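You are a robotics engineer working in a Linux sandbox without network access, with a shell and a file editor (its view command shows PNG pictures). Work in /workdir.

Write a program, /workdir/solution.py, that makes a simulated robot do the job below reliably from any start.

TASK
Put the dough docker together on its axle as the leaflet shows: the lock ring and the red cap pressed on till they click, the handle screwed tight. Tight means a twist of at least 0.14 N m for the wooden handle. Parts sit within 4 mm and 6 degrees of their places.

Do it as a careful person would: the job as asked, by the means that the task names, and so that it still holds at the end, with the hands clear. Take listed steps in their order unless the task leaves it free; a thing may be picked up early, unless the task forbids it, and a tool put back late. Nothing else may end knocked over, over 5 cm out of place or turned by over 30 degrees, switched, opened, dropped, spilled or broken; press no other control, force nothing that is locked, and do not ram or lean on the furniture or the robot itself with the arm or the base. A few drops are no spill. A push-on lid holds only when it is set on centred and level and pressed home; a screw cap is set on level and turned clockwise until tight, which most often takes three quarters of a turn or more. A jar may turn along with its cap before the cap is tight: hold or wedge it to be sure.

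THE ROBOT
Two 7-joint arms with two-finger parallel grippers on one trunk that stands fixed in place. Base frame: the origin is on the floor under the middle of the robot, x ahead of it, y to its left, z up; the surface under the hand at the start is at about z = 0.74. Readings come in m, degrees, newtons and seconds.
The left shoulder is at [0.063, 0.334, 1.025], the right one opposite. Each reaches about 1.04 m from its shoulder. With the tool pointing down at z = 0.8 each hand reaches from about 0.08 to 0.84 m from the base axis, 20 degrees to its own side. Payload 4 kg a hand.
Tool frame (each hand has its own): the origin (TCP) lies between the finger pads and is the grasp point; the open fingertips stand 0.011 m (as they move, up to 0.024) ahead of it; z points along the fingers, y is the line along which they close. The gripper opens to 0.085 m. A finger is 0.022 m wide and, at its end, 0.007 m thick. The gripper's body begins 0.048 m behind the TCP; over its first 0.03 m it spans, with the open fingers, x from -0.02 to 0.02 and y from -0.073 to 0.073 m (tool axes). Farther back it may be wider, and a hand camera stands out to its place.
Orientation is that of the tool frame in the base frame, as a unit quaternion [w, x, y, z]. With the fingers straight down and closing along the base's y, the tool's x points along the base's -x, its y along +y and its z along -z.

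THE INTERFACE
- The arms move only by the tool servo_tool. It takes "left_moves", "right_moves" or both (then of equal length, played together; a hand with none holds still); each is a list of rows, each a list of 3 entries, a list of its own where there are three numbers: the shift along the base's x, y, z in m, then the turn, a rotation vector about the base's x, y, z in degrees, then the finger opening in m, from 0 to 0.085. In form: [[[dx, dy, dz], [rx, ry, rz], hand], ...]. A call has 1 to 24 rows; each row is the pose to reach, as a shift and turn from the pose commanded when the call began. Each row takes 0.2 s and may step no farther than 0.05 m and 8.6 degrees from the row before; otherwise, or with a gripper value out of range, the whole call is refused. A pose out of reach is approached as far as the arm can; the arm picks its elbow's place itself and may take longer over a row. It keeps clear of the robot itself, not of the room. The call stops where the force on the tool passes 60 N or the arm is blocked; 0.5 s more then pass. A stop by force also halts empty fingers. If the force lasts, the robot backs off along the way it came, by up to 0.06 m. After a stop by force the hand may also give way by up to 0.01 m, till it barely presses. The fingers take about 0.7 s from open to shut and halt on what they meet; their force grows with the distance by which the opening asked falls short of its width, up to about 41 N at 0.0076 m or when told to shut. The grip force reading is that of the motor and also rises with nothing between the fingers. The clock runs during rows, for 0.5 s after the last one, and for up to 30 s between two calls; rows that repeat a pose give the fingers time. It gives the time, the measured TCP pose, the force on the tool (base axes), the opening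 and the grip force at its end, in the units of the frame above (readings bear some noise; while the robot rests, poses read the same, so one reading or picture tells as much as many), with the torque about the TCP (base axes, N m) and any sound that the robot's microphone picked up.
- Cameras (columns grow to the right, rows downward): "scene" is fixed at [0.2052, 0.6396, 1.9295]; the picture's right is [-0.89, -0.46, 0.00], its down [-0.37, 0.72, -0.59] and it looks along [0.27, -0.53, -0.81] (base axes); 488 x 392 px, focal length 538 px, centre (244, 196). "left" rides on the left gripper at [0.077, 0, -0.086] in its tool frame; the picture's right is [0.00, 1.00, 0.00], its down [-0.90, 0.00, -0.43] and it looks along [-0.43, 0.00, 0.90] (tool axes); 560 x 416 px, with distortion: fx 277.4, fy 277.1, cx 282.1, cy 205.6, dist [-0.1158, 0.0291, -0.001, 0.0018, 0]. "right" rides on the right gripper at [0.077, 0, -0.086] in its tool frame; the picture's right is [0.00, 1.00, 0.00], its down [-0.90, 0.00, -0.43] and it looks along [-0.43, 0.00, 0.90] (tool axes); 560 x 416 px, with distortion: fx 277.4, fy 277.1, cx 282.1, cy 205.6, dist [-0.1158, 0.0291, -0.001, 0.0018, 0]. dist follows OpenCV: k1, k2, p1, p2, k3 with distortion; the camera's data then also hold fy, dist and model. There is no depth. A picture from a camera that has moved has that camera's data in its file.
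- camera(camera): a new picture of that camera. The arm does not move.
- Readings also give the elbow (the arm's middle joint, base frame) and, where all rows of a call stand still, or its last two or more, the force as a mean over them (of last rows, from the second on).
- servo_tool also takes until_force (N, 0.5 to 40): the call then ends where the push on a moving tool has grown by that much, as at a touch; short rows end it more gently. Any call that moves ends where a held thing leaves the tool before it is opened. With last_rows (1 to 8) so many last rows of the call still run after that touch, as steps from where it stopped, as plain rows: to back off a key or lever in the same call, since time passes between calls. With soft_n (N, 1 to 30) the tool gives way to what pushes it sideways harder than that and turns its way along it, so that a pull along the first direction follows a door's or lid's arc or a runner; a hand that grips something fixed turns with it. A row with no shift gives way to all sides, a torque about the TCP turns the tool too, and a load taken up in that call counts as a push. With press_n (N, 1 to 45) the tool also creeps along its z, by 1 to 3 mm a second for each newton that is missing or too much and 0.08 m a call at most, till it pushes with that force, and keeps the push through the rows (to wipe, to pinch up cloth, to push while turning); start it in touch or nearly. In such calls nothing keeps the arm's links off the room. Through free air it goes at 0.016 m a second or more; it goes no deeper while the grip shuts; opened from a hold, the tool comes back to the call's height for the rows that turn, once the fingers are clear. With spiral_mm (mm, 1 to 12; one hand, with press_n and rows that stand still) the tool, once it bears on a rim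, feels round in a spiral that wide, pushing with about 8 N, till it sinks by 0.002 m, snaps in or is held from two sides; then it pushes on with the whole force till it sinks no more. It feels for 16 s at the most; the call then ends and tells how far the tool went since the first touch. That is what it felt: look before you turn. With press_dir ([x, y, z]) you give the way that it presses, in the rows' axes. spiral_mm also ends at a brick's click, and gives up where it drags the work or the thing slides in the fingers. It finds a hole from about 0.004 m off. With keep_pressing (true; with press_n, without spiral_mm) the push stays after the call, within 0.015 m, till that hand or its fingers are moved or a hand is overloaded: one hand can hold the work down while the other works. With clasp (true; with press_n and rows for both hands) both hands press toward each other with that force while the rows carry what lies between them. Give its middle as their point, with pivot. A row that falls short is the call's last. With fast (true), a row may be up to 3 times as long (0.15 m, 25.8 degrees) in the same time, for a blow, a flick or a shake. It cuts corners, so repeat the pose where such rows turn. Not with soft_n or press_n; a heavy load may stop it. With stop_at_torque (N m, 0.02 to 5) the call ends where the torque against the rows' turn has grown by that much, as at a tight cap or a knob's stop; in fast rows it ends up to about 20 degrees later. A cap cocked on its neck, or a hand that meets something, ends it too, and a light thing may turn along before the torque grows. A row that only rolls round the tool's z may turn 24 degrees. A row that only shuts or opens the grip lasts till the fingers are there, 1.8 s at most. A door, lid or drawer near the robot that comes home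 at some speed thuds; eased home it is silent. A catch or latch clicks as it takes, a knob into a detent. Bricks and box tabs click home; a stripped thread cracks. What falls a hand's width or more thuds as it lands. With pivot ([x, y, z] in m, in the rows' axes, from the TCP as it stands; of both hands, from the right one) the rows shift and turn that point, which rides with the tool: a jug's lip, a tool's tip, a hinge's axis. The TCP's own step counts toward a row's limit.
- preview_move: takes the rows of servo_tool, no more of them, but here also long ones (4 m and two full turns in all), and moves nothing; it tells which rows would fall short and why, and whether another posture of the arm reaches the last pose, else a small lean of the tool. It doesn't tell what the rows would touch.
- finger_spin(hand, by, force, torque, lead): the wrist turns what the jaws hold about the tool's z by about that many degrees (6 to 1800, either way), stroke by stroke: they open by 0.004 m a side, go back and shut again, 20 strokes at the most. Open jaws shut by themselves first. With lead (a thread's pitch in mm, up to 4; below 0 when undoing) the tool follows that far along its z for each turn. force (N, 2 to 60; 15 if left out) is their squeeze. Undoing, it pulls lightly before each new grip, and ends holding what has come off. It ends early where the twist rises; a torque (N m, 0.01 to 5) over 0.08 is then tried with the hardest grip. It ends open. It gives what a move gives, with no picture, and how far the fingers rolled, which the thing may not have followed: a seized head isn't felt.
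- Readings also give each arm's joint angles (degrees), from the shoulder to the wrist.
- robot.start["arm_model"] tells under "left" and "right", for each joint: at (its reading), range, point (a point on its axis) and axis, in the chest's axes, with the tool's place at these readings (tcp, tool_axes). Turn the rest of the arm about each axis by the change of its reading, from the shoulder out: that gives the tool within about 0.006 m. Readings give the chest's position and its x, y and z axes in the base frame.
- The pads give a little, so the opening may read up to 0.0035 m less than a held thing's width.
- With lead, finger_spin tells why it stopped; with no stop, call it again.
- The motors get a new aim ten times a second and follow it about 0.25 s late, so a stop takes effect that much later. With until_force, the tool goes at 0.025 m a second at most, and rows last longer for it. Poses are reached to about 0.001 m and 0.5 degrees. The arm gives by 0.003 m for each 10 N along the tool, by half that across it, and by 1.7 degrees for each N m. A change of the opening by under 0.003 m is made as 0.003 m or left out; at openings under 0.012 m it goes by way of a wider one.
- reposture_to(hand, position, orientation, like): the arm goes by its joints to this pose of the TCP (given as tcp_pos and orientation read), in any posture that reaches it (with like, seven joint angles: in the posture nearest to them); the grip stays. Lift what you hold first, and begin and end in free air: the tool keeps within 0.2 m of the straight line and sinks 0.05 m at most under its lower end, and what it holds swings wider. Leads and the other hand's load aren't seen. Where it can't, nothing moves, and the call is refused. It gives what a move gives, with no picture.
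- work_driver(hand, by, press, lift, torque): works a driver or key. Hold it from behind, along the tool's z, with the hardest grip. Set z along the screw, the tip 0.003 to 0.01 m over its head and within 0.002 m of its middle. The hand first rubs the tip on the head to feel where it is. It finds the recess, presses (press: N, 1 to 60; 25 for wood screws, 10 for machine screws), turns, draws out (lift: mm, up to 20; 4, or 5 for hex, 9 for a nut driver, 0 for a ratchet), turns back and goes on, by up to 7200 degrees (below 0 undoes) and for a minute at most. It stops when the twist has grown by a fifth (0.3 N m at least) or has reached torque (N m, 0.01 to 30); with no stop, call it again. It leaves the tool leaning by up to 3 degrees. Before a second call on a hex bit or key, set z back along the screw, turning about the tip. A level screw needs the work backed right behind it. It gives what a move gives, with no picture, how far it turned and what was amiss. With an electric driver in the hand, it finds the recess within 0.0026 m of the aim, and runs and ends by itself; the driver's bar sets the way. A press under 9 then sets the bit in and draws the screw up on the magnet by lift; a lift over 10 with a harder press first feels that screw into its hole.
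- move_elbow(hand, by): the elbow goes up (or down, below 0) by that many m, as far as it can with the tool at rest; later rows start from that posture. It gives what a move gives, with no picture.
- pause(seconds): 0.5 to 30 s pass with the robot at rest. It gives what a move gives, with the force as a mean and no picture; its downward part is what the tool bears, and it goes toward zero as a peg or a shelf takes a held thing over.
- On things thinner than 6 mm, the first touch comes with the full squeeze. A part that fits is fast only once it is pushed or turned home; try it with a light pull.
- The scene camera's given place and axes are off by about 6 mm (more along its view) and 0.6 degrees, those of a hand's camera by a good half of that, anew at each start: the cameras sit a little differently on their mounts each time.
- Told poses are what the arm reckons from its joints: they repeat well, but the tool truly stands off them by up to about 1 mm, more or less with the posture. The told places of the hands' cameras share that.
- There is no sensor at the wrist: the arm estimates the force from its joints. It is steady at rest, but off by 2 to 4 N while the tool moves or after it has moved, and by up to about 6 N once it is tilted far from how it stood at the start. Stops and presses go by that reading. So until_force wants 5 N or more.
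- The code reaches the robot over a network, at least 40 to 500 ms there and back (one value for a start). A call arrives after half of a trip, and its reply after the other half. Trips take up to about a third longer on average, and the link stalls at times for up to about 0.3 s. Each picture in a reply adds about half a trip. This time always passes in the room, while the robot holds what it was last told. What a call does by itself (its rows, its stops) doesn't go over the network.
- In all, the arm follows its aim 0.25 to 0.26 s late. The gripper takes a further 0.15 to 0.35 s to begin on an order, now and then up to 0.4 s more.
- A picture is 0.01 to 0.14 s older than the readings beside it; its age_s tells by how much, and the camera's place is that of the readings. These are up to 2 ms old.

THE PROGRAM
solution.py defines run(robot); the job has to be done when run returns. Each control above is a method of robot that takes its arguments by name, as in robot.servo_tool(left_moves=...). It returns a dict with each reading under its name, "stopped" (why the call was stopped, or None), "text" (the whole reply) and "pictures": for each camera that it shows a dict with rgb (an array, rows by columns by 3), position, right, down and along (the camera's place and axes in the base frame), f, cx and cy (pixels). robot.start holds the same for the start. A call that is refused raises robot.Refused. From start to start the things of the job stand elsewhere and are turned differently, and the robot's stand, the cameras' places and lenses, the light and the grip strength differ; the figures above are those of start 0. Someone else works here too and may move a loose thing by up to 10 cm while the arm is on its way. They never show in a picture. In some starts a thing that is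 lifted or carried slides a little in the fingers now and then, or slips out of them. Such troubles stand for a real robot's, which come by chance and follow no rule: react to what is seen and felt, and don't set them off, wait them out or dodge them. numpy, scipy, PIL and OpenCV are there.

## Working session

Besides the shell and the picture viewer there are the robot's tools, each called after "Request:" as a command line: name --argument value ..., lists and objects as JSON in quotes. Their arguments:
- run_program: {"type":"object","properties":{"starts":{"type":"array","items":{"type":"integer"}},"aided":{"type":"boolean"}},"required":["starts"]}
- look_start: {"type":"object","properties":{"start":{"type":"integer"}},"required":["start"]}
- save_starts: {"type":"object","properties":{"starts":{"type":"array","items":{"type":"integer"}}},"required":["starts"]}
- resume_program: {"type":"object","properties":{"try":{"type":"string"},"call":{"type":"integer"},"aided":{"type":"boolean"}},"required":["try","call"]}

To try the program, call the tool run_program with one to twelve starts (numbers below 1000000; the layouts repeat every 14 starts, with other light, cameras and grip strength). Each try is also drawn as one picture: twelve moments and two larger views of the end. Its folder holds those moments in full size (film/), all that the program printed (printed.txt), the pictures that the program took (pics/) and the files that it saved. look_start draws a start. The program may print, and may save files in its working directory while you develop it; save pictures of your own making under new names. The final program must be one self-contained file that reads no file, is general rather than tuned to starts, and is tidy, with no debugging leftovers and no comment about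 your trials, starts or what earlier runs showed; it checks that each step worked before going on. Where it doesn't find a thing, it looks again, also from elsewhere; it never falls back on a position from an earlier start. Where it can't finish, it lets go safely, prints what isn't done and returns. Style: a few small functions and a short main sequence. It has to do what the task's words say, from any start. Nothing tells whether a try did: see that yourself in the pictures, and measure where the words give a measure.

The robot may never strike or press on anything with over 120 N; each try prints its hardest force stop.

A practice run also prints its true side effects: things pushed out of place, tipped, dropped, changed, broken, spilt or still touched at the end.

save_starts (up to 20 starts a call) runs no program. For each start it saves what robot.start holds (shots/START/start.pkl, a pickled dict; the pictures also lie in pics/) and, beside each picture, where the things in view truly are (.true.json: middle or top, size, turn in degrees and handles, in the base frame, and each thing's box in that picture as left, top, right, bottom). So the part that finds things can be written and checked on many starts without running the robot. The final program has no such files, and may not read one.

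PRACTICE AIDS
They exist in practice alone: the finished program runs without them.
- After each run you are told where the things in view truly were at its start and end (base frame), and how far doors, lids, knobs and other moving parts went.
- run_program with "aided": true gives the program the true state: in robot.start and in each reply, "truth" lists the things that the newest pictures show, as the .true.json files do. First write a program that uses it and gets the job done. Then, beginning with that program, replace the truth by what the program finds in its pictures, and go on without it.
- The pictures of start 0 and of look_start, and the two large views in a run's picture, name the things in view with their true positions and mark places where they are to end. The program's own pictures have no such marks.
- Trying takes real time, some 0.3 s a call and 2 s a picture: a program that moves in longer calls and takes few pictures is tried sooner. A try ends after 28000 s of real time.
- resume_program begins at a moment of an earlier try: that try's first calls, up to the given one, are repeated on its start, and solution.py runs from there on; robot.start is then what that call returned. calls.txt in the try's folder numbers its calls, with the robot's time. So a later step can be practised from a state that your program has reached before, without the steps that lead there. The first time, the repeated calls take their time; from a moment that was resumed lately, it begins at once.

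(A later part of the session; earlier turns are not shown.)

```bash
cd /workdir && cat src/c_fit.py src/d_find.py
```

```text
# ---------------------------------------------------------------- fitting shapes to pictures

# How the logarithms of red, green and blue change from the wood around to a thing of each colour.
COLOURS = {'red': (1.0, -1.4, 0.4), 'brass': (-0.5, 1.4, -0.9), 'white': (-0.3, 0.0, 0.9),
           'dark': (-1.6, 0.0, 1.1), 'wood': (1.8, 0.0, -1.8), 'steel': (-1.3, 0.0, 1.8)}
BY_HUE = ['wood']  # too glossy for their edges to show in brightness


def sample(image, pixels):
    return cv2.remap(image, pixels.astype(np.float32), None, cv2.INTER_LINEAR, borderMode=cv2.BORDER_REPLICATE)


class View:
    """A picture of a hand's camera, and the part of it that the hand itself doesn't hide."""

    def __init__(self, picture, arm):
        self.arm, self.lens, self.tool, self.gap = arm, picture, arm.pose, arm.gap
        self.rgb = cv2.GaussianBlur(picture['rgb'].astype(np.float32), (0, 0), 0.6)
        axes = np.transpose([picture['right'], picture['down'], picture['along']])
        self.told = frame(Rotation.from_matrix(axes).as_matrix(), picture['position'])
        self.mask_hand()

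    @property
    def pose(self):
        return self.told @ self.arm.mount_error

    def unmask(self):
        self.clear = np.pad(np.ones(np.subtract(self.rgb.shape[:2], 6), np.uint8), 3)

    def mask_hand(self):
        self.unmask()
        for box in hand_boxes(self.gap)[:9]:
            self.hide(carry(self.tool, np.maximum(box_points(box, 0.01), (-1, -1, -0.06))))

    def hide(self, points):
        """Leaves out the part of the picture that a body with these points covers."""
        hull = cv2.convexHull(np.rint(self.project(points)).astype(np.int32))
        cv2.fillConvexPoly(self.clear, hull, 0)
        cv2.polylines(self.clear, [hull], True, 0, 4)

    def project(self, points):
        pose, lens = self.pose, self.lens
        local = (points - pose[:3, 3]) @ pose[:3, :3]
        x, y = np.moveaxis(np.clip(local[..., :2] / np.maximum(local[..., 2:], 1e-3), -2, 2), -1, 0)
        k1, k2, p1, p2, k3 = lens['dist']
        r2 = x * x + y * y
        gain = 1 + r2 * (k1 + r2 * (k2 + r2 * k3))
        return np.stack([lens['cx'] + lens['f'] * (x * gain + 2 * p1 * x * y + p2 * (r2 + 2 * x * x)),
                         lens['cy'] + lens['fy'] * (y * gain + 2 * p2 * x * y + p1 * (r2 + 2 * y * y))], -1)

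    def shows(self, pixels):
        columns, rows = np.moveaxis(np.clip(pixels, 0, np.array(self.clear.shape[::-1]) - 1).astype(int), -1, 0)
        return self.clear[rows, columns] > 0

    def pixels_per_metre(self, point):
        return self.lens['f'] / max((point - self.pose[:3, 3]) @ self.pose[:3, 2], 0.02)


def match_edges(view, shape, pose, reach):
    """Looks up to `reach` pixels to both sides of the shape's edges for an edge of its colour.

    Gives the edge points, how their pixels cross the edge as they move, how far off the
    found edges lie (pixels) and how clear they are (0 to 1)."""
    points, along, outward = shape.edges_from(carry(np.linalg.inv(pose), view.pose[:3, 3]))
    points, along, outward = carry(pose, points), along @ pose[:3, :3].T, outward @ pose[:3, :3].T
    pixels = view.project(points)
    seen = view.shows(pixels)
    if not seen.any():
        return np.zeros((0, 3)), np.zeros((0, 3)), np.zeros(0), np.zeros(0)
    points, along, outward, pixels = points[seen], along[seen], outward[seen], pixels[seen]
    motion = (view.project(points[:, None] + 1e-4 * np.eye(3)) - pixels[:, None]) / 1e-4
    normal = unit(np.einsum('ni,nij->nj', along, motion))[:, ::-1] * (1, -1)
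    normal *= np.sign(np.einsum('ni,nij,nj->n', outward, motion, normal))[:, None]
    steps = np.arange(-np.ceil(2 * reach) - 4, np.ceil(2 * reach) + 5) / 2
    profile = sample(view.rgb, pixels[:, None] + steps[:, None] * normal[:, None])
    tint = np.log(profile + 12) @ COLOURS[shape.colour]
    contrast = np.maximum(tint[:, :-6] - tint[:, 6:], 0)
    clarity = np.minimum(contrast / 0.3, 1)[:, 1:-1]
    slope = np.linalg.norm(profile[:, 2:] - profile[:, :-2], axis=2)[:, 2:-2]
    if shape.colour in BY_HUE:
        slope = contrast
    before, here, after = slope[:, :-2], slope[:, 1:-1], slope[:, 2:]
    merit = (here >= np.maximum(before, after)) * np.sqrt(here) * clarity * np.exp(-(steps[4:-4] / reach) ** 2)
    best = np.arange(len(points)), merit.argmax(1)
    finer = 0.25 * (after - before)[best] / np.maximum((2 * here - before - after)[best], 1e-3)
    offset = steps[4:-4][best[1]] + np.clip(finer, -0.25, 0.25)
    return points, np.einsum('nij,nj->ni', motion, normal), offset, clarity[best] * (merit[best] > 0)


def edge_terms(view, shape, pose, slack):
    """Weighted equations for the shift and turn of a shape that is off by about `slack`."""
    scale = view.pixels_per_metre(pose[:3, 3])
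    reach = max(1.5, slack * scale)
    points, crossing, offset, clarity = match_edges(view, shape, pose, reach)
    weight = np.sqrt(clarity / (1 + (offset / (0.4 * reach)) ** 2) * min(1, 0.0015 * scale / 3))
    terms = np.c_[crossing, np.cross(points - pose[:3, 3], crossing) * np.pi / 180]
    return terms * weight[:, None], offset * weight


def fit(views, shape, pose, freedom, slack=0.003):
    """The pose that best fits the pictures; `freedom` is how far it may shift along and turn about x, y and z."""
    guess, stiffness = pose, np.diag(np.power(freedom, -2.0))
    for share in (1, 1, 0.6, 0.6, 0.3, 0.3, 0, 0):
        terms, offsets = map(np.concatenate, zip(*(edge_terms(v, shape, pose, slack * share) for v in views)))
        moved = np.r_[pose[:3, 3] - guess[:3, 3], turn_between(guess, pose)]
        step = np.linalg.solve(terms.T @ terms + stiffness, terms.T @ offsets - stiffness @ moved)
        pose = nudged(pose, step[:3], step[3:])
    return pose


def support(views, shape, pose, slack=0.0):
    """The share of the shape's edges that the pictures show where the pose puts them."""
    found = []
    for view in views:
        near = max(2.0 if shape.colour in BY_HUE else 1.3, slack * view.pixels_per_metre(pose[:3, 3]))
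        _, _, offset, clarity = match_edges(view, shape, pose, 1.5 * near)
        found.extend(clarity * np.exp(-(offset / near) ** 2))
    return sum(found) / max(len(found), 20)


# ---------------------------------------------------------------- the bench

TABLE_Z, BOARD_Z, BLOCK_Z, STUB_Z, TIP_Z = 0.740, 0.752, 0.803, 0.827, 0.961
POST_Z, STUD_Z = 0.940, 1.026  # the tops of the mounted core and handle
# The leaflet's order, and the height at which each part's lower face ends.
STEPS = [('collar', STUB_Z), ('core', 0.835), ('wheel', 0.840), ('spacer', 0.850), ('wheel', 0.860),
         ('spacer', 0.870), ('wheel', 0.880), ('spacer', 0.890), ('wheel', 0.900), ('spacer', 0.910),
         ('wheel', 0.920), ('lock ring', 0.931), ('collar', POST_Z), ('handle', 0.949), ('cap', 1.019)]
CORNER, EXTENT, CELL = np.array([0.0, -0.85]), np.array([1.1, 1.7]), 0.002
GRID = CORNER + np.moveaxis(np.mgrid[:EXTENT[0]:CELL, :EXTENT[1]:CELL], 0, -1)
# The table, the board and what is fixed to it, around the axle.
TABLE = np.array([(-0.42, -0.57), (0.30, -0.57), (0.30, 0.57), (-0.42, 0.57)])
BOARD = np.array([(-0.180, -0.399), (0.140, -0.399), (0.140, 0.399), (-0.180, 0.399)])
PEGS = ((0.070, -0.120), (-0.012, -0.120))
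LEAFLET_FOOT, LEAFLET_HALF, LEAFLET_SLOPE = 0.141, 0.211, 1.96


class Relief:
    """How high things stand at each place, in cells of a millimetre."""

    def __init__(self, heights=None):
        self.heights = np.full(np.rint(EXTENT / MM).astype(int), TABLE_Z, np.float32) if heights is None else heights

    def add(self, points, top=None):
        """Raises the hull of the points to their highest one, or to `top`."""
        cells = np.rint((points[:, :2] - CORNER) / MM).astype(np.int32)
        inside = cv2.fillConvexPoly(np.zeros(self.heights.shape, np.uint8), cv2.convexHull(cells[:, ::-1].copy()), 1)
        np.maximum(self.heights, top or points[:, 2].max(), out=self.heights, where=inside > 0)

    def grown(self, margin):
        """The relief with every outline widened by the margin."""
        kernel = cv2.getStructuringElement(cv2.MORPH_ELLIPSE, (5, 5))
        return Relief(cv2.dilate(self.heights, kernel, iterations=round(margin / MM / 2)))

    def headroom(self, points):
        """How far the lowest of the points stays above what is under it."""
        cells = np.clip(np.rint((points[..., :2] - CORNER) / MM).astype(int), 0, np.array(self.heights.shape) - 1)
        return (points[..., 2] - self.heights[cells[..., 0], cells[..., 1]]).min(-1)


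def laid_out(board, outline):
    return carry(board, np.c_[outline, np.zeros(len(outline))])


def column(pose, outline, low, high):
    """The corners of an upright prism around a pose."""
    return np.array([(x, y, z) for x, y, _ in laid_out(pose, outline) for z in (low, high)])


def beyond(board, rectangle, at):
    """How far a place lies outside the far, left, near and right side of a rectangle."""
    local = (at - board[:2, 3]) @ board[:2, :2]
    return np.concatenate([local - rectangle[2], rectangle[0] - local], -1)


def bench_relief(board):
    """The table, the board, its block and pegs, the leaflet, and the room beyond the table."""
    relief = Relief()
    relief.add(laid_out(board, BOARD), BOARD_Z)
    relief.add(laid_out(board, square(0.066)), BLOCK_Z)
    relief.add(laid_out(board, square(0.026)), STUB_Z)
    for peg in PEGS:
        relief.add(laid_out(board, circle(0.008) + peg), BOARD_Z + 0.02)
    for behind in np.arange(0, 0.16, 0.004):
        strip = [(LEAFLET_FOOT + x, y) for x in (behind, 0.2) for y in (-LEAFLET_HALF, LEAFLET_HALF)]
        relief.add(laid_out(board, strip), BOARD_Z + behind * LEAFLET_SLOPE)
    return relief


# ---------------------------------------------------------------- finding things

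LEVEL = (0.01, 0.01, 0.0001, 0.01, 0.01, 20)
FREE = (0.01, 0.01, 0.005, 15, 15, 15)


class Thing:
    def __init__(self, kind, pose, quality=0.0):
        self.kind, self.pose, self.quality, self.shape = kind, pose, quality, SHAPES[kind]
        self.level = abs(wrap(lean(pose), 90 if kind in TALL else 180)) < 2
        self.examined = False  # from near by, and from several sides

    @property
    def points(self):
        return carry(self.pose, self.shape.points)

    @property
    def bottom(self):
        return self.points[:, 2].min()

    @property
    def top(self):
        return self.points[:, 2].max()

    def overlaps(self, other):
        hulls = [cv2.convexHull(thing.points[:, :2].astype(np.float32) / MM) for thing in (self, other)]
        return cv2.intersectConvexConvex(*hulls)[0] > 0.4 * min(map(cv2.contourArea, hulls))


def colour_maps(views, z):
    """How strongly each cell of the level plane at z shows each colour, as a mean over the pictures."""
    sums, count = dict.fromkeys(COLOURS, np.zeros(GRID.shape[:2])), 0.2
    for view in views:
        pixels = view.project(np.dstack([GRID, np.full(GRID.shape[:2], z)]))
        seen = view.shows(pixels)
        logs = np.log(sample(view.rgb, pixels) + 12)
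        logs[~seen] = np.median(logs[seen], 0) if seen.any() else 3
        around = cv2.medianBlur((80 * (logs - 2.45)).astype(np.uint8), 51) / 80 + 2.456
        maps = {colour: (logs - around) @ weights for colour, weights in COLOURS.items()}
        maps['wood'] = maps['wood'] - np.maximum(maps['red'], 0) - 2 * np.maximum(maps['brass'] - 0.1, 0)
        sums, count = {c: sums[c] + seen * np.clip(maps[c], -0.2, 0.6) for c in maps}, count + seen
    return {colour: (total / count).astype(np.float32) for colour, total in sums.items()}


def likeness(strength, points):
    """How well the hull of the points, seen from above, matches a colour map around each cell."""
    hull = cv2.convexHull(np.rint(0.8 * points[:, 1::-1] / CELL + 40).astype(np.int32))
    inside = cv2.fillConvexPoly(np.zeros((81, 81), np.float32), hull, 1)
    rim = cv2.dilate(inside, np.ones((11, 11))) - cv2.dilate(inside, np.ones((3, 3)))
    return cv2.filter2D(strength, -1, cv2.GaussianBlur(inside / inside.sum() - rim / rim.sum(), (0, 0), 1.5))


def peaks(score, least):
    """The cells where a score is highest within 2 cm, the best first."""
    cells = np.argwhere((score >= cv2.dilate(score, np.ones((19, 19)))) & (score > least))
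    return sorted(map(tuple, cells), key=lambda cell: -score[cell])


def views_of(views, point, count=5):
    """The pictures that show a point from nearest by."""
    showing = [v for v in views if v.shows(v.project(point + 0.01 * np.r_[np.eye(3), -np.eye(3)])).all()]
    return sorted(showing, key=lambda view: np.linalg.norm(view.pose[:3, 3] - point))[:count]


def spin_to_fit(views, kind, pose):
    """The pose turned about its own z so that its square and its spikes match best."""
    if kind in ('collar', 'cap') or (kind in TALL and lean(pose) > 45):
        return pose
    turned = [pose @ upright((0, 0, 0), yaw) for yaw in np.arange(0, 90, 6 if kind == 'wheel' else 15)]
    return max(turned, key=lambda p: support(views, SHAPES[kind], p, 0.002))


def settle(views, kind, pose, freedom, slack=0.004):
    """The thing fitted near a rough pose whose turn about its own z isn't known."""
    for _ in range(2):
        pose = fit(views, SHAPES[kind], spin_to_fit(views[:3], kind, pose), freedom, slack)
    return Thing(kind, pose, np.mean(sorted(support([view], SHAPES[kind], pose) for view in views)[-3:]))


def tipped(tilt, azimuth):
    return turn(azimuth * UP) @ turn([0, tilt, 0])


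def resting(kind, axes, at, floor):
    return frame(axes, (*at, floor - (SHAPES[kind].points @ axes[2]).min()))


def likely_poses(kind, axes, at, board):
    """How a part may rest at a place: on the board or the table, or leaning on the board's edge."""
    out, radius = beyond(board, BOARD, at), SHAPES[kind].radius
    poses = [resting(kind, axes, at, BOARD_Z if out.max() < 0.004 else TABLE_Z)]
    if lean(axes) > 45:
        return [poses[0] @ frame(turn([flip, 0, 0]), shift * UP) for flip in (0, 180) for shift in np.arange(-2, 3) * 0.008]
    if kind not in TALL and -0.004 < out.max() < radius:
        tilt = np.degrees(np.arctan2(BOARD_Z - TABLE_Z, radius))
        poses.append(resting(kind, tipped(tilt, bearing(board[:, 0]) + 90 * out.argmax()), at, TABLE_Z))
    return poses


def best_fit(views, kind, poses):
    """The best fit from the most promising of some rough poses, set onto the surface that it all but touches."""
    poses = sorted(poses, key=lambda pose: -support(views[:3], SHAPES[kind], pose, 0.004))
    best = max((settle(views, kind, pose, LEVEL if abs(wrap(lean(pose), 90)) < 0.1 else FREE) for pose in poses[:4]),
               key=lambda thing: thing.quality + 0.05 * thing.level)
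    drop = min(TABLE_Z - best.bottom, BOARD_Z - best.bottom, key=abs)
    return Thing(kind, nudged(best.pose, drop * UP), best.quality) if abs(drop) < 0.005 else best


def identify(views, kind, axes, at, board):
    """The part of a kind that fits best at a place; a ring that fits poorly may be tipped up."""
    poses = likely_poses(kind, axes, at, board)
    thing = best_fit(views, kind, poses)
    if kind in TALL or thing.quality > 0.8:
        return thing
    floor = carry(poses[0], SHAPES[kind].points)[:, 2].min()
    other = best_fit(views, kind, [resting(kind, tipped(tilt, azimuth), at, floor)
                                   for tilt in (30, 60, 89, 120) for azimuth in range(0, 360, 30)])
    other.quality -= 0.15
    return other if other.quality > thing.quality else thing


def clearest(things):
    """The things by falling quality, without those that lie where a clearer one does."""
    chosen = []
    for thing in sorted(things, key=lambda thing: -thing.quality - 0.15 * thing.examined):
        if not any(thing.overlaps(other) for other in chosen):
            chosen.append(thing)
    return chosen


def search(views, board, kinds, around=None):
    """The loose parts of these kinds that the pictures show, the clearest first."""
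    maps, found = colour_maps(views, BOARD_Z + 0.008), []
    on_table = beyond(board, TABLE, GRID).max(-1) < 0
    on_table &= bench_relief(board).heights[::round(CELL / MM), ::round(CELL / MM)] < BOARD_Z + 0.03
    if around is not None:
        on_table &= np.linalg.norm(GRID - around[:2], axis=-1) < 0.14
    for kind in kinds:
        lying = [tipped(90, azimuth) for azimuth in range(0, 180, 15)]
        for ways in ([np.eye(3)], lying) if kind in TALL else ([np.eye(3)],):
            scores = np.array([likeness(maps[SHAPES[kind].colour], SHAPES[kind].points @ axes.T) for axes in ways])
            for cell in peaks(scores.max(0) * on_table, 0.08)[:NEEDED[kind] + 6]:
                near = views_of(views, np.r_[GRID[cell], BOARD_Z])
                if near:
                    found.append(identify(near, kind, ways[scores[:, cell[0], cell[1]].argmax()], GRID[cell], board))
    return clearest([thing for thing in found if thing.quality > 0.45])


def find_board(views, stack):
    """The board's frame: under the axle, with x toward the leaflet. None if the axle isn't seen."""
    last = stack[-1] if stack else Thing('stub', upright(STUB_Z * UP))
    topmost = last if last.top > TIP_Z else Thing('tip', upright(TIP_Z * UP))
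    strength, found = colour_maps(views, last.top - 0.006)[last.shape.colour], []
    for cell in peaks(likeness(strength, last.shape.points), 0.03):
        near = views_of(views, np.r_[GRID[cell], last.top])
        if len(near) > (1 if stack else 2) and len(found) < 8:
            low = settle(near, last.kind, upright((*GRID[cell], last.pose[2, 3])), LEVEL)
            high = settle(near, topmost.kind, upright((*low.pose[:2, 3], topmost.pose[2, 3])), LEVEL, 0.003)
            found.append((low.quality * high.quality, *low.pose[:2, 3]))
    quality, x, y = max(found, default=(0, 0, 0))
    rim = np.linspace(BOARD, np.roll(BOARD, -1, 0), 40, endpoint=False)[3:-2]
    outward = 0.004 * np.array([(0, -1), (1, 0), (0, 1), (-1, 0)])

    def contrast(board):
        total = 0
        for view in views:
            pixels = np.array([view.project(laid_out(board, (rim + way).reshape(-1, 2))) for way in (-outward, outward)])
            inner, outer = np.log(sample(view.rgb, pixels) + 12) @ (-1, 0, 1)
            total += np.clip(inner - outer, -0.1, 0.1)[view.shows(pixels).all(0)].sum()
        return total

    yaws = np.arange(-40, 40, 0.25)
    scores = np.convolve([contrast(upright((x, y, BOARD_Z), yaw)) for yaw in yaws], np.hanning(9), 'same')
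    return upright((x, y, BOARD_Z), yaws[scores.argmax()]) if quality > 0.08 else None


def calibrate(views):
    """Finds how each camera really sits on its hand, from flat parts seen from many sides."""
    marks, sightings = [], []
    for view in views:
        maps = colour_maps([view], BOARD_Z + 0.008)
        for kind in ('wheel', 'spacer'):
            shape = SHAPES[kind]
            for cell in peaks(likeness(maps[shape.colour], shape.points), 0.15):
                thing = settle([view], kind, upright((*GRID[cell], BOARD_Z + shape.height / 2)), LEVEL)
                if thing.quality < 0.7:
                    continue
                at = thing.pose[:3, 3]
                same = [i for i, mark in enumerate(marks) if np.linalg.norm(mark - at) < 0.028]
                if not same:
                    marks.append(at)
                sightings.append((view, same[0] if same else len(marks) - 1, view.project(at)))
    arms = list({view.arm.name: view.arm for view in views}.values())
    marks, spread = np.reshape(marks, (-1, 3)), np.tile([0.005] * 3 + [0.5] * 3, len(arms))

    def misses(unknowns):
        errors, shifts = unknowns[:len(spread)], unknowns[len(spread):].reshape(-1, 2) * MM
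        for arm, error in zip(arms, (errors * spread).reshape(-1, 6)):
            arm.mount_error = frame(turn(error[3:]), error[:3])
        places = marks + np.c_[shifts, np.zeros(len(marks))]
        return np.r_[np.ravel([view.project(places[i]) - pixel for view, i, pixel in sightings]), 0.3 * errors]

    best = least_squares(misses, np.zeros(len(spread) + 2 * len(marks)), loss='soft_l1', f_scale=0.3)
    misses(best.x)
    log('calibrated', len(sightings), np.median(np.abs(misses(best.x))).round(2), (best.x[:len(spread)] * spread * np.tile([1000] * 3 + [1] * 3, len(arms))).round(1))  #D
    for view in views:
        view.mask_hand()
```

```bash
cd /workdir && cat src/e_arm.py src/f_plan.py
```

```text
# ---------------------------------------------------------------- the arms

WIDEST = 0.085
WRIST = 0.3095  # from the TCP back to the wrist
TOUCH = 6  # N


class Setback(Exception):
    """Something went otherwise than planned; a new look and a new try may mend it."""


class GiveUp(Exception):
    """The job can't be finished."""


class Arm:
    """One arm: its readings, the pose it was last told (aim), and its moves."""

    def __init__(self, robot, name):
        self.robot, self.name, self.side = robot, name, 1 if name == 'left' else -1
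        self.shoulder = robot.start['chest position'] + np.array([0.06, 0.33 * self.side, 0])
        self.home = frame(tool_axes(19 * self.side, 4), (0.50, 0.48 * self.side, 1.08))
        self.mount_error, self.opening, self.held, self.clicked = np.eye(4), WIDEST, None, False
        self.read(robot.start)
        self.aim = self.pose

    def read(self, reply):
        w, x, y, z = reply[self.name + '_orientation']
        self.pose = frame(Rotation.from_quat([x, y, z, w]).as_matrix(), reply[self.name + '_tcp_pos'])
        self.gap, self.force, self.moment = (reply[f'{self.name}_{what}'] for what in ('finger_gap', 'force', 'moment'))
        self.clicked |= any(sound in str(reply.get('heard')) for sound in ('snap', 'click'))
        self.reply = reply

    def rows(self, poses):
        return {self.name + '_moves': [[(pose[:3, 3] - self.aim[:3, 3]).tolist(),
                                        turn_between(self.aim, pose).tolist(), float(self.opening)] for pose in poses]}

    def follow(self, path, **options):
        """Runs along the poses; False if it stopped or fell short."""
        path = through([self.aim] + path, 0.046)
        for first in range(0, len(path), 20):
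            poses = path[first:first + 20]
            self.read(self.robot.servo_tool(**self.rows(poses), **options))
            short = 'out of reach' in self.reply['text'] and self.distance_to(poses[-1]) > 0.002
            if "on the row's line" in self.reply['text']:
                self.aim = min(through([self.aim] + poses, 0.0003, 0.3), key=self.distance_to)
            else:
                self.aim = self.pose if short or 'now the measured' in self.reply['text'] else poses[-1]
            if short or self.reply['stopped']:
                return False
        return True

    def distance_to(self, pose):
        return np.linalg.norm(self.pose[:3] - pose[:3], axis=0) @ (0.02, 0.02, 0.02, 1)

    def move(self, goal, step=0.04, **options):
        return self.follow(between(self.aim, goal, step), **options)

    def rise(self, height, **options):
        return self.move(nudged(self.aim, height * UP), **options)

    def lower(self, depth, step=0.005):
        """Goes down till it touches something; False if it did."""
        return self.rise(-depth, step=step, until_force=TOUCH) and self.pose[2, 3] < self.aim[2, 3] + 0.003

    def grip(self, opening):
        self.opening = float(np.clip(opening, 0, WIDEST))
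        self.follow([self.aim])

    def look(self):
        return View(self.robot.camera(camera=self.name)['pictures'][self.name], self)

    def unfold(self):
        """Takes the elbow-up posture at its home, from which the whole table is in reach."""
        x, y, z, w = Rotation.from_matrix(self.home[:3, :3]).as_quat().tolist()
        self.read(self.robot.reposture_to(hand=self.name, position=self.home[:3, 3].tolist(),
                                          orientation=[w, x, y, z], like=[-19, 20, 0, 80, 0, 76, 0]))
        self.aim = self.home

    @property
    def twist(self):
        """How far the elbow has swung aside or the wrist has flipped; from 1 on, joints may run out."""
        angles = np.abs(self.reply[self.name + '_joint angles'])
        return max(angles[2] / 60, angles[4] / 90)

    def swivel(self, tool):
        """How far a tool pose is turned from pointing away from the shoulder."""
        return wrap(attitude(tool)[0] - bearing(tool[:3, 3] - self.shoulder))

    def reaches(self, tool):
        wrist = tool[:3, 3] - WRIST * tool[:3, 2]
        return 0.27 < np.linalg.norm(wrist - self.shoulder) < 0.728 and wrist[0] > 0.16

    def drawn_in(self, tool):
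        """The pose shifted toward the shoulder till it is in reach."""
        inward = unit((self.shoulder - tool[:3, 3]) * (1, 1, 0))
        return next(filter(self.reaches, (frame(tool[:3, :3], tool[:3, 3] + inward * by * MM) for by in range(0, 200, 3))), tool)

    def can_follow(self, poses):
        """Asks the robot itself whether its joints allow these poses, one after the other."""
        try:
            return 'would fall short' not in self.robot.preview_move(**self.rows(poses))['text']
        except self.robot.Refused:
            return False

    def swing(self, start, end):
        """Poses from one tool pose to another that turn the way the wrist can."""
        ends = [(*tool[:3, 3], bearing(tool[:3, 3] - self.shoulder) + self.swivel(tool), *attitude(tool)[1:])
                for tool in (start, end)]
        change = np.subtract(ends[1], ends[0])
        count = 1 + int(max(np.linalg.norm(change[:3]) / 0.04, np.abs(change[3:]).sum() / 7.5))
        return [self.drawn_in(frame(tool_axes(*at[3:]), at[:3])) for at in np.linspace(*ends, count + 1)[1:-1]] + [end]

    def climb(self, tool, height):
        """Up from a tool pose to a height: straight while in reach, then drawn in toward the shoulder."""
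        poses = [tool]
        while poses[-1][2, 3] < height - 1e-6:
            poses.append(self.drawn_in(nudged(poses[-1], min(0.02, height - poses[-1][2, 3]) * UP)))
        return poses


# ---------------------------------------------------------------- planning

# Where a part's middle may lie on the pads: along the tool's x, and behind the fingertips.
PAD_SPOTS = ((0, 0.010), (-0.002, 0.005), (0, 0.0025), (-0.007, 0.002), (-0.007, 0.001), (-0.009, 0.001),
             (0.004, 0.002), (0.007, 0.003))
BEST_TILT = 22
PUSH = 0.05


class Grasp:
    """A way to hold a part: by which arm, from which tool pose, and how the part then sits in the hand."""

    def __init__(self, arm, thing, tool, width, spare):
        self.arm, self.tool, self.width, self.opening = arm, tool, width, min(width + spare, WIDEST)
        self.kind, self.shape, self.in_hand = thing.kind, thing.shape, np.linalg.inv(tool) @ thing.pose
        self.seems_lower = 0.0  # by how much the camera misjudges the held part's height

    @property
    def pose(self):
        return self.arm.pose @ self.in_hand

    @property
    def bottom(self):
        return self.pose[2, 3] - self.shape.height / 2

    @property
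    def lost(self):
        return self.arm.gap < self.width - 0.006

    @property
    def tilt(self):
        """The tool's tilt with which the part is upright; None where it is pinched by its ends."""
        x, y, z = self.in_hand[:3, 2]
        return np.degrees(np.arctan2(x, -z)) if abs(y) < 0.3 else None


def route(arm, goal, relief, opening):
    """A low, clear way to a tool pose: up, across and down, in short steps where it is narrow."""
    start, hand = arm.aim, np.vstack(hand_points(round(opening, 3)))
    if arm.held:
        hand = np.vstack([*hand_points(arm.held.width), carry(arm.held.in_hand, arm.held.shape.points[::5])])
    lowest = max(min(start[2, 3], goal[2, 3]), 0.88 if apart(start, goal) > 0.05 else 0)
    for margin in (0.018, 0.006):
        grown = relief.grown(margin)
        for height in np.arange(lowest, 1.25, 0.03):
            up, down = arm.climb(start, height), arm.climb(goal, height)
            across = [up[-1]] + arm.swing(up[-1], down[-1])
            slanted = [pose for leg in (up, down) for pose in leg if apart(pose, leg[0]) > 1e-6]
            checked = [up[-1]] + through(across, margin) + slanted
            if all(grown.headroom(carry(pose, hand)) > margin for pose in checked) and all(map(arm.reaches, across)):
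                return through(up + across + down[::-1], 2.5 * margin)
    return None


def pinches(thing):
    """Ways to pinch a thing: the hand's azimuth, the width, and the point between the pads."""
    kind, pose = thing.kind, thing.pose
    if abs(wrap(lean(pose), 180)) < 12:
        step = 90 if kind in TALL else 15 if kind == 'wheel' else 10
        point = pose[:3, 3] + UP * {'core': 0.030, 'handle': 0.012, 'cap': -0.002}.get(kind, 0)
        return [(bearing(pose[:3, 0]) + turned, WIDTHS[kind], point) for turned in range(0, 360, step)]
    points = [carry(pose, along * UP) for along in ((0.012, -0.008, 0.024, -0.028) if kind in TALL else (0,))]
    ways = [(bearing(pose[:3, 2]) + turned, WIDTHS[kind], point) for turned in (0, 180) for point in points]
    if abs(lean(pose) - 90) < 15 and thing.shape.height < WIDEST:
        ways += [(bearing(pose[:3, 2]) + turned, thing.shape.height, pose[:3, 3]) for turned in (90, 270)]
    return ways


def pad_spots(thing, axes, bite):
    """Where a thing's middle may lie on the pads; a leaning rim has to reach into them by `bite`."""
    if thing.level:
        return PAD_SPOTS
    rim = np.linspace(-0.5, 0.5, 9)[:, None] * thing.shape.height * (thing.pose[:3, 2] @ axes)
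    return [(x, depth) for depth in np.array([10, 5, 3.5, 2, 1, 0, -1]) * MM for x in np.array([0, -4, 4, -7, 7]) * MM
            if np.minimum(depth - rim[:, 2], 0.011 - np.abs(x + rim[:, 0])).max() > bite]


def reachable_pinches(arms, thing, bite):
    """The arm, the tool pose and the width of each pinch that is in reach, the plain ones first."""
    options = []
    for (azimuth, width, point), tilt in itertools.product(pinches(thing), range(-38, 63, 5)):
        axes = tool_axes(azimuth, tilt)
        for arm, (rank, (x, depth)) in itertools.product(arms, enumerate(pad_spots(thing, axes, bite))):
            tool = frame(axes, point - axes @ (x, 0, fingertip(width) - depth))
            if arm.reaches(tool) and abs(arm.swivel(tool)) < 150:
                cost = abs(arm.swivel(tool)) / 40 + abs(tilt - BEST_TILT) / 12 + 0.4 * rank \
                    + np.linalg.norm(point - arm.shoulder) / 0.2 + (width != WIDTHS[thing.kind])
                options.append((cost, arm, tool, width))
    return [option[1:] for option in sorted(options, key=lambda option: option[0])]


def grasps(arms, thing, relief, suits):
    """The suitable grasps of a thing that are clear of all else: the deep and roomy ones first."""
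    with_it = Relief(relief.heights.copy())
    with_it.add(thing.points)
    for bite in (0,) if thing.level else (0.006, 0.004, 0.002):
        options = reachable_pinches(arms, thing, bite)
        for spare, finger_margin, body_margin in ((0.016, 0.004, 0.014), (0.009, 0.002, 0.004)):
            around_fingers, around_body = relief.grown(finger_margin), with_it.grown(body_margin)
            for arm, tool, width in options:
                grasp = Grasp(arm, thing, tool, width, spare)
                fingers, body = hand_points(width, grasp.opening)
                if suits(grasp) and around_fingers.headroom(carry(tool, fingers)) > 0.001 \
                        and around_body.headroom(carry(tool, body)) > 0.004:
                    yield grasp


def holding_upright(arm, in_hand, at, swivel):
    """The tool pose that holds a part upright at a place, turned by `swivel` from straight out."""
    tool = upright(at) @ np.linalg.inv(in_hand)
    return upright(at, bearing(at - arm.shoulder) + swivel - attitude(tool)[0]) @ np.linalg.inv(in_hand)


def poised(kind, axle):
    """Where a part's middle is held before it goes on, with room for a slide in the fingers."""
    return np.r_[axle[:2, 3], (STUD_Z if kind == 'cap' else TIP_Z) + 0.013 + 0.58 * SHAPES[kind].height]


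def fit_to_mount(grasp, board):
    """Whether the part can go from this grasp straight onto the axle."""
    if grasp.tilt is None or not 11 < grasp.tilt < 38 or (grasp.kind in TALL and lean(grasp.tool @ grasp.in_hand) > 12):
        return False
    at = poised(grasp.kind, board) + 0.006 * UP
    swivels = (0,) if grasp.kind in ('collar', 'core', 'cap') else (-50, 50)
    return all(grasp.arm.reaches(holding_upright(grasp.arm, grasp.in_hand, at, swivel)) for swivel in swivels)


def fit_to_stand(grasp):
    """Whether the hand stays above the board when it stands the part upright."""
    return grasp.tilt is not None and abs(grasp.tilt) < 64


def free_places(board, relief, near):
    """Places on the board with room around them, the roomiest and nearest first."""
    places = laid_out(board, [(x, y) for x in np.arange(-0.145, 0.01, 0.025) for y in np.arange(-0.35, 0.36, 0.025)])
    room = cv2.distanceTransform((relief.heights < BOARD_Z + 0.002).astype(np.uint8), cv2.DIST_L2, 3) * MM
    room = room[tuple(np.rint((places[:, :2] - CORNER) / MM).astype(int).T)]
    from_axle = np.linalg.norm(places - board[:3, 3], axis=1)
    cost = np.linalg.norm(places - near, axis=1) - 20 * np.minimum(room, 0.065) - 10 * np.minimum(from_axle, 0.16)
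    return [places[i] for i in np.argsort(cost) if room[i] > 0.04][:12:2]


def put_downs(grasp, places, relief):
    """Tool poses that set a part down at free places: upright if they can, else with its top toward the shoulder."""
    arm, (fingers, body) = grasp.arm, hand_points(grasp.width, grasp.width + 0.02)
    taken = grasp.tool @ grasp.in_hand
    for at in places:
        if fit_to_stand(grasp):
            tools = [holding_upright(arm, grasp.in_hand, at, swivel) for swivel in (0, 45, -45, 90, -90, 135, -135)]
        else:
            turns = bearing(arm.shoulder - at) - bearing(taken[:3, 2]) + np.array([0, 45, -45, 90, -90])
            tools = [frame(turn(by * UP) @ taken[:3, :3], at) @ np.linalg.inv(grasp.in_hand) for by in turns]
        for tool in tools:
            tool = nudged(tool, (BOARD_Z - carry(tool @ grasp.in_hand, grasp.shape.points)[:, 2].min()) * UP)
            if arm.reaches(tool) and abs(arm.swivel(tool)) < 150:
                lift = max(0, 0.001 - relief.headroom(carry(tool, fingers)), 0.01 - relief.headroom(carry(tool, body)))
                if lift < (1e-4 if grasp.kind in TALL else 0.009):
                    yield nudged(tool, lift * UP)


def pushes(arms, thing, board, relief):
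    """Start and end of a push with shut fingers that slides a thing to where it has more room."""
    fingers, body = hand_points(0.0)
    with_it = Relief(relief.heights.copy())
    with_it.add(thing.points)
    around_start, around_fingers, around_body = with_it.grown(0.004), relief.grown(0.002), relief.grown(0.006)
    ways = [heading(bearing(board[:, 0]) + turned) for turned in range(0, 360, 15)]
    floor, options = max(thing.bottom, 0 if thing.level else BOARD_Z), []
    for way in ways:
        goal = thing.pose[:3, 3] + PUSH * way
        if all(relief.headroom(thing.points + share * PUSH * way) > -0.002 for share in (0.3, 0.6, 1)):
            gain = min(np.linalg.norm(goal - board[:3, 3]), 0.14) + min(abs(beyond(board, BOARD, goal[:2]).max()), 0.05)
            for turned, tilt, spin in itertools.product((0, 15, -15, 90, -90, 180), (15, 30, 42), (0, 90, -90)):
                axes = tool_axes(bearing(way) + turned, tilt) @ turn(spin * UP)
                options.append(((abs(tilt - 30) + abs(turned) + abs(spin) / 4) / 600 - gain, way, axes))
    for _, way, axes in sorted(options, key=lambda option: option[0]):
        tips = fingers @ axes.T
        low = tips[tips[:, 2] < tips[:, 2].min() + 0.008]
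        behind = (low @ way).max() - (thing.points @ way).min()
        middle = thing.pose[:3, 3] - low.mean(0)
        touch = np.r_[(middle - (middle @ way + behind) * way)[:2], floor + 0.002 - tips[:, 2].min()]
        start, end = frame(axes, touch - 0.012 * way), frame(axes, touch + PUSH * way)
        if around_start.headroom(carry(start, fingers)) > 0.001 and all(
                around_fingers.headroom(carry(tool, fingers)) > 0.001 and around_body.headroom(carry(tool, body)) > 0.005
                for tool in [start] + between(start, end, 0.01)):
            for arm in sorted(arms, key=lambda arm: np.linalg.norm(touch - arm.shoulder)):
                if arm.reaches(start) and arm.reaches(end) and abs(arm.swivel(start)) < 150:
                    yield arm, start, end
```

```bash
cd /workdir && cat src/g_job.py
```

```text
# ---------------------------------------------------------------- the workplace

# Where the left hand looks over the table from (x, y, z, azimuth, tilt); the right one mirrors it.
LOOKOUTS = ((0.58, 0.32, 1.08, 0, 20), (0.60, 0.16, 1.04, -65, 25), (0.58, 0.05, 1.08, 0, 20),
            (0.56, 0.10, 1.06, 55, 25), (0.47, 0.10, 1.01, -10, 30))
SHIFTS = ((0, 0, 0), (0.02, 0.06, -0.02), (0.02, -0.06, 0.0))


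class Workplace:
    """The two arms, and what is known of the board, the loose parts and the parts on the axle."""

    def __init__(self, robot):
        self.robot, self.arms = robot, [Arm(robot, 'left'), Arm(robot, 'right')]
        self.board, self.bench, self.axle = None, None, upright(TIP_Z * UP)
        self.loose, self.stack, self.doubt = [], [], None

    def relief(self, without=None, finished=False):
        """All that stands on the table; with `finished`, as if the docker were complete."""
        if self.board is None:
            return Relief()
        relief = Relief(self.bench.heights.copy())
        relief.add(laid_out(self.board, circle(0.022)), TIP_Z)
        for thing in self.loose + self.stack:
            if thing is not without:
                relief.add(thing.points)
        if finished:
            relief.add(laid_out(self.board, circle(0.060)), POST_Z)
            relief.add(laid_out(self.board, circle(0.036)), STUD_Z)
        return relief

    def wanted(self, kind):
        return NEEDED[kind] - sum(thing.kind == kind for thing in self.stack)

    def nearest_arm(self, at):
        return min(self.arms, key=lambda arm: np.linalg.norm(at - arm.shoulder))

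    def travel(self, arm, goal):
        path = route(arm, goal, self.relief(), arm.opening)
        if path is None:
            raise Setback('no clear way for the hand')
        if not arm.follow(path):
            say(arm, 'travel')  #D
            if arm.reply['stopped']:
                raise Setback(arm.reply['stopped'])
            arm.follow(path[:np.argmin([arm.distance_to(pose) for pose in path])][:-5:-1])
            raise Setback('the arm fell short')
        if arm.distance_to(goal) > 0.0018:  # in free air, this means that the robot's own aim is another
            say(arm, 'RESYNC')  #D
            arm.aim = arm.pose
            arm.move(goal)

    def park(self, arm):
        if arm.distance_to(arm.home) > 0.01:
            self.travel(arm, arm.home)
        if arm.twist > 0.3:
            say(arm, 'drifted')  #D
            arm.unfold()

    def make_way(self, arm):
        self.park(self.arms[arm is self.arms[0]])

    def go(self, arm, goal):
        """Moves a hand to a pose, after the other one has gone out of its way."""
        self.make_way(arm)
        if arm.twist > 1 and apart(arm.aim, goal) > 0.05:
            self.park(arm)
        self.travel(arm, goal)

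    def masked(self, view):
        """A picture for finding loose parts: what the block and the axle cover is left out."""
        view.hide(column(self.board, square(0.064), BOARD_Z, BLOCK_Z))
        view.hide(column(self.board, circle(0.008), BLOCK_Z, TIP_Z))
        for thing in self.stack:
            view.hide(thing.points)
        return view

    def look_from(self, arm, tools):
        """Pictures from those of the poses that are in reach and clear."""
        relief, hand = self.relief().grown(0.02), np.vstack(hand_points(WIDEST))
        views = []
        for tool in tools:
            tool = arm.climb(tool, tool[2, 3] + max(0, 0.025 - relief.headroom(carry(tool, hand))))[-1]
            if arm.reaches(tool) and relief.headroom(carry(tool, hand)) > 0.02:
                self.go(arm, tool)
                views.append(arm.look())
        return views

    def survey(self, shift):
        return [view for arm in self.arms for view in self.look_from(arm, [
            frame(tool_axes(azimuth * arm.side, tilt), np.add((x, y * arm.side, z), shift))
            for x, y, z, azimuth, tilt in LOOKOUTS])]

    def note_board(self, views):
        """Takes the board's place from the pictures, unless it is as it was known."""
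        board = find_board(views, self.stack)
        log('board', board is not None and (board[:2, 3].round(4), bearing(board[:, 0])))  #D
        if board is not None and (self.board is None or np.abs(laid_out(board - self.board, BOARD)).max() > 0.008):
            self.board, self.bench = board, bench_relief(board)
            for pose in [self.axle] + [thing.pose for thing in self.stack]:
                pose[:2, 3] = board[:2, 3]

    def note_parts(self, views, kinds, around=None):
        """Takes the parts that the pictures show, and keeps those known before unless they show them gone."""
        views = [self.masked(view) for view in views]
        things = search(views, self.board, [kind for kind in kinds if self.wanted(kind)], around)
        log('found', [(t.kind, t.pose[:3, 3].round(3).tolist(), round(lean(t.pose)), round(t.quality, 2)) for t in things])  #D
        for old in self.loose:
            near = views_of(views, old.pose[:3, 3])
            if len(near) < 2 or max(support([view], old.shape, old.pose, 0.003) for view in near) > 0.35:
                things.append(old)
            else: log('gone', old.kind, old.pose[:3, 3].round(3), [round(support([view], old.shape, old.pose, 0.003), 2) for view in near])  #D
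        things = clearest(things)
        self.loose = [thing for kind in NEEDED for thing in [t for t in things if t.kind == kind][:self.wanted(kind)]]

    def known(self, kind):
        """The loose parts of a kind, the nearest to the axle first."""
        return sorted((thing for thing in self.loose if thing.kind == kind), key=lambda t: apart(t.pose, self.board))

    def lacks(self, kind):
        return len(self.known(kind)) < self.wanted(kind)

    def look_everywhere(self, shift=(0, 0, 0)):
        views = self.survey(shift)
        self.note_board(views)
        self.note_parts(views, NEEDED)

    def look_around(self, at, kinds):
        """Looks at a place from three sides and notes the parts of these kinds around it."""
        arm, tools = self.nearest_arm(at), []
        for swivel, back in ((-35, 0.06), (0, -0.01), (35, 0.06)):
            azimuth = bearing(at - arm.shoulder) + swivel
            ways = [arm.drawn_in(frame(tool_axes(azimuth, tilt), (*at[:2], 0.88) - (back + tilt / 500) * heading(azimuth)))
                    for tilt in (25, 10, -5, -20)]
            tools.append(next(filter(arm.reaches, ways), ways[0]))
        self.note_parts(self.look_from(arm, tools), kinds, around=at)
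        for thing in self.loose:
            thing.examined |= apart(thing.pose, frame(at=at)) < 0.04

    def begin(self):
        """Brings the arms into posture, and finds the cameras' errors, the board and the parts."""
        for arm in self.arms:
            arm.move(frame(arm.aim[:3, :3], arm.home[:3, 3] + (-0.1, 0, 0.04)))
            arm.unfold()
        views = []
        for shift in SHIFTS:
            views += self.survey(shift)
            calibrate(views)
            self.note_board(views)
            if self.board is not None:
                return self.note_parts(views, NEEDED)
        raise GiveUp('the axle is not to be seen')

    def lose(self, thing):
        """Forgets a part, and keeps its place in mind for a new look."""
        self.loose = [other for other in self.loose if other is not thing]
        self.doubt = thing.pose[:3, 3]

    def parts(self, kind):
        """The loose parts of a kind, after a near look at doubtful ones and a new search if there are none."""
        for shift in SHIFTS:
            if not self.known(kind):
                self.look_everywhere(shift)
            for thing in self.known(kind):
                if not (thing.examined or thing.level and thing.quality > 0.6):
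                    self.lose(thing)
                    self.look_around(thing.pose[:3, 3], [kind])
            if self.known(kind):
                return self.known(kind)
        raise GiveUp(f'no {kind} is to be seen')


# ---------------------------------------------------------------- fetching

def allows(place, arm, opening, *tools):
    """Whether there is a clear way to each of these poses, and the arm's joints allow the visit."""
    poses, relief = [arm.aim], place.relief()
    for tool in tools:
        if route(arm, nudged(tool, 0.03 * UP), relief, opening) is None:
            return False
        above = arm.climb(tool, tool[2, 3] + 0.06)[-1]
        poses += arm.swing(poses[-1], above)[::-6][::-1] + [tool, above]
    place.make_way(arm)
    return arm.can_follow(poses[1:25])


def plan_direct(place, thing, finished=False):
    """A grasp from which the part can go straight onto the axle; a leaning one has to be laid flat first."""
    if not thing.level:
        return None
    options = grasps(place.arms, thing, place.relief(thing, finished), lambda grasp: fit_to_mount(grasp, place.board))
    return next((g for g in itertools.islice(options, 12) if allows(place, g.arm, g.opening, g.tool)), None)


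def plan_relay(place, thing):
    """A grasp from which the part can be put down at a free place, upright if that can be done."""
    relief = place.relief(thing)
    places, grown = free_places(place.board, relief, thing.pose[:3, 3]), relief.grown(0.008)
    for suits in (fit_to_stand, lambda grasp: not fit_to_stand(grasp)):
        pairs = ((grasp, tool) for grasp in itertools.islice(grasps(place.arms, thing, relief, suits), 200)
                 for tool in itertools.islice(put_downs(grasp, places, grown), 2))
        for grasp, tool in itertools.islice(pairs, 12):
            if allows(place, grasp.arm, grasp.opening, grasp.tool, tool):
                return grasp
    return None


def confirm(place, thing, arm, tool):
    """Looks at a part from just above a tool pose, and corrects its place."""
    place.go(arm, arm.climb(tool, tool[2, 3] + 0.07)[-1])
    view, poses = place.masked(arm.look()), [thing.pose]
    if thing.kind == 'handle' and lean(thing.pose) > 45:
        poses.append(thing.pose @ frame(turn([180, 0, 0]), -0.007 * UP))
    fits = [fit([view], thing.shape, pose, LEVEL, 0.004) for pose in poses]
    pose = max(fits, key=lambda pose: support([view], thing.shape, pose))
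    log('confirm', thing.kind, ((pose - thing.pose)[:3, 3] * 1000).round(1), turn_between(thing.pose, pose).round(1), np.round([support([view], thing.shape, p) for p in fits], 2))  #D
    keep(view, 'hover', [(thing.kind, pose)])  #D
    if support([view], thing.shape, pose) < (0.35 if thing.examined or thing.kind in TALL else 0.68):
        place.lose(thing)
        raise Setback(f'the {thing.kind} does not lie as it seemed to')
    thing.pose = pose


def pick(place, thing, grasp, plan):
    """Takes a part up: after a near look from above the grasp, the grasp is planned anew."""
    grasp.arm.opening = grasp.opening
    confirm(place, thing, grasp.arm, grasp.tool)
    grasp = plan(place, thing)
    if grasp is None:
        raise Setback(f'no room for the fingers at the {thing.kind}')
    arm, above = grasp.arm, 0.05 if thing.kind in TALL else 0.03
    arm.opening = grasp.opening
    place.go(arm, nudged(grasp.tool, above * UP))
    place.lose(thing)
    if not arm.lower(above):
        say(arm, f'touched {(arm.pose[2, 3] - grasp.tool[2, 3]) * 1000:.1f}')  #D
        if arm.pose[2, 3] > grasp.tool[2, 3] + 0.002:
            raise Setback(f'the fingers met something over the {thing.kind}')
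        arm.move(nudged(arm.pose, 0.001 * UP))
    grasp.in_hand = np.linalg.inv(arm.pose) @ thing.pose
    grasp.in_hand[1, 3] = 0
    arm.grip(grasp.width - 0.012)
    say(arm, 'picked ' + thing.kind)  #D
    if abs(arm.gap - grasp.width) > 0.0045:
        raise Setback(f'the fingers missed the {thing.kind}')
    arm.held, place.doubt = grasp, None
    return grasp


def put_down(place, grasp):
    """Sets the held part down at a free place, and looks how it has come to rest."""
    arm, relief = grasp.arm, place.relief()
    tools = put_downs(grasp, free_places(place.board, relief, grasp.pose[:3, 3]), relief.grown(0.008))
    tool = next((tool for tool in itertools.islice(tools, 12) if allows(place, arm, arm.opening, tool)), grasp.tool)
    place.go(arm, nudged(tool, 0.018 * UP))
    arm.lower(0.012)
    arm.lower(arm.aim[2, 3] - tool[2, 3] + 0.001, step=0.002)
    say(arm, f'put down {(arm.pose[2, 3] - tool[2, 3]) * 1000:.1f}')  #D
    placed, arm.held = Thing(grasp.kind, grasp.pose), None
    arm.grip(grasp.width + 0.02)
    place.loose.append(placed)
    arm.follow(arm.climb(arm.aim, arm.aim[2, 3] + 0.05))
    place.look_around(placed.pose[:3, 3], [grasp.kind])


def push_aside(place, thing):
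    """Slides a part that can't be gripped to where it has more room; False if there is no way to."""
    options = itertools.islice(pushes(place.arms, thing, place.board, place.relief(thing)), 12)
    arm, start, end = next((push for push in options if allows(place, push[0], 0, *push[1:])), (None,) * 3)
    if arm is None:
        return False
    arm.opening = 0
    place.go(arm, nudged(start, 0.04 * UP))
    place.lose(thing)
    if arm.lower(0.04):
        arm.move(end, step=0.005, until_force=2 * TOUCH)
    say(arm, 'pushed')  #D
    arm.follow([nudged(arm.aim, 0.1 * (start - end)[:3, 3])] + arm.climb(arm.aim, arm.aim[2, 3] + 0.05)[1:])
    arm.opening = WIDEST
    place.look_around(thing.pose[:3, 3], [thing.kind])
    return True


def ease(place, thing):
    """Makes a part easier to take: moves it, or else one of its neighbours."""
    for near in sorted(place.loose, key=lambda other: apart(other.pose, thing.pose)):
        if apart(near.pose, thing.pose) < 0.1:
            grasp = plan_relay(place, near)
            if grasp:
                return put_down(place, pick(place, near, grasp, plan_relay))
            if push_aside(place, near):
                return None
    place.lose(thing)
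    raise Setback(f'the {thing.kind} can be neither gripped nor pushed')


def fetch(place, kind):
    """Takes up a part of a kind, in a grasp from which it can go onto the axle."""
    for _ in range(5):
        things = place.parts(kind)
        for thing in things:
            grasp = plan_direct(place, thing)
            if grasp:
                return pick(place, thing, grasp, plan_direct)
        ease(place, things[0])
    raise Setback(f'found no way to take the {kind}')


def clear_the_axle(place):
    """Moves the parts that the growing stack would put out of the hands' reach."""
    for _ in range(8):
        near = sorted((thing for thing in place.loose if apart(thing.pose, place.board) < 0.13),
                      key=lambda thing: apart(thing.pose, place.board))
        thing = next((thing for thing in near if not plan_direct(place, thing, finished=True)), None)
        if thing is None:
            return
        log('clearing', thing.kind, thing.pose[:3, 3])  #D
        ease(place, thing)


def draw_back(place):
    """Puts down what the hands hold, and takes them clear of the work."""
    for arm in place.arms:
        if arm.held and arm.held.lost:
            place.doubt, arm.held = arm.held.pose[:3, 3], None
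        if not arm.held:
            arm.grip(max(arm.opening, arm.gap + 0.01))
        if arm.aim[2, 3] < arm.home[2, 3] - 0.01:
            arm.follow(arm.climb(arm.aim, arm.aim[2, 3] + 0.05))
        if arm.held:
            put_down(place, arm.held)
    for arm in place.arms:
        place.park(arm)


def recover(place, thorough):
    """After a setback: draws the hands back and looks again; if thorough, also pushes a part that was missed."""
    draw_back(place)
    if place.doubt is not None:
        place.look_around(place.doubt, NEEDED)
        missed = [thing for thing in place.loose if apart(thing.pose, frame(at=place.doubt)) < 0.01]
        if thorough and missed and missed[0].quality > 0.6:
            push_aside(place, missed[0])
        place.doubt = None
    if place.board is not None and (thorough or any(map(place.lacks, NEEDED))):
        place.look_everywhere()
```

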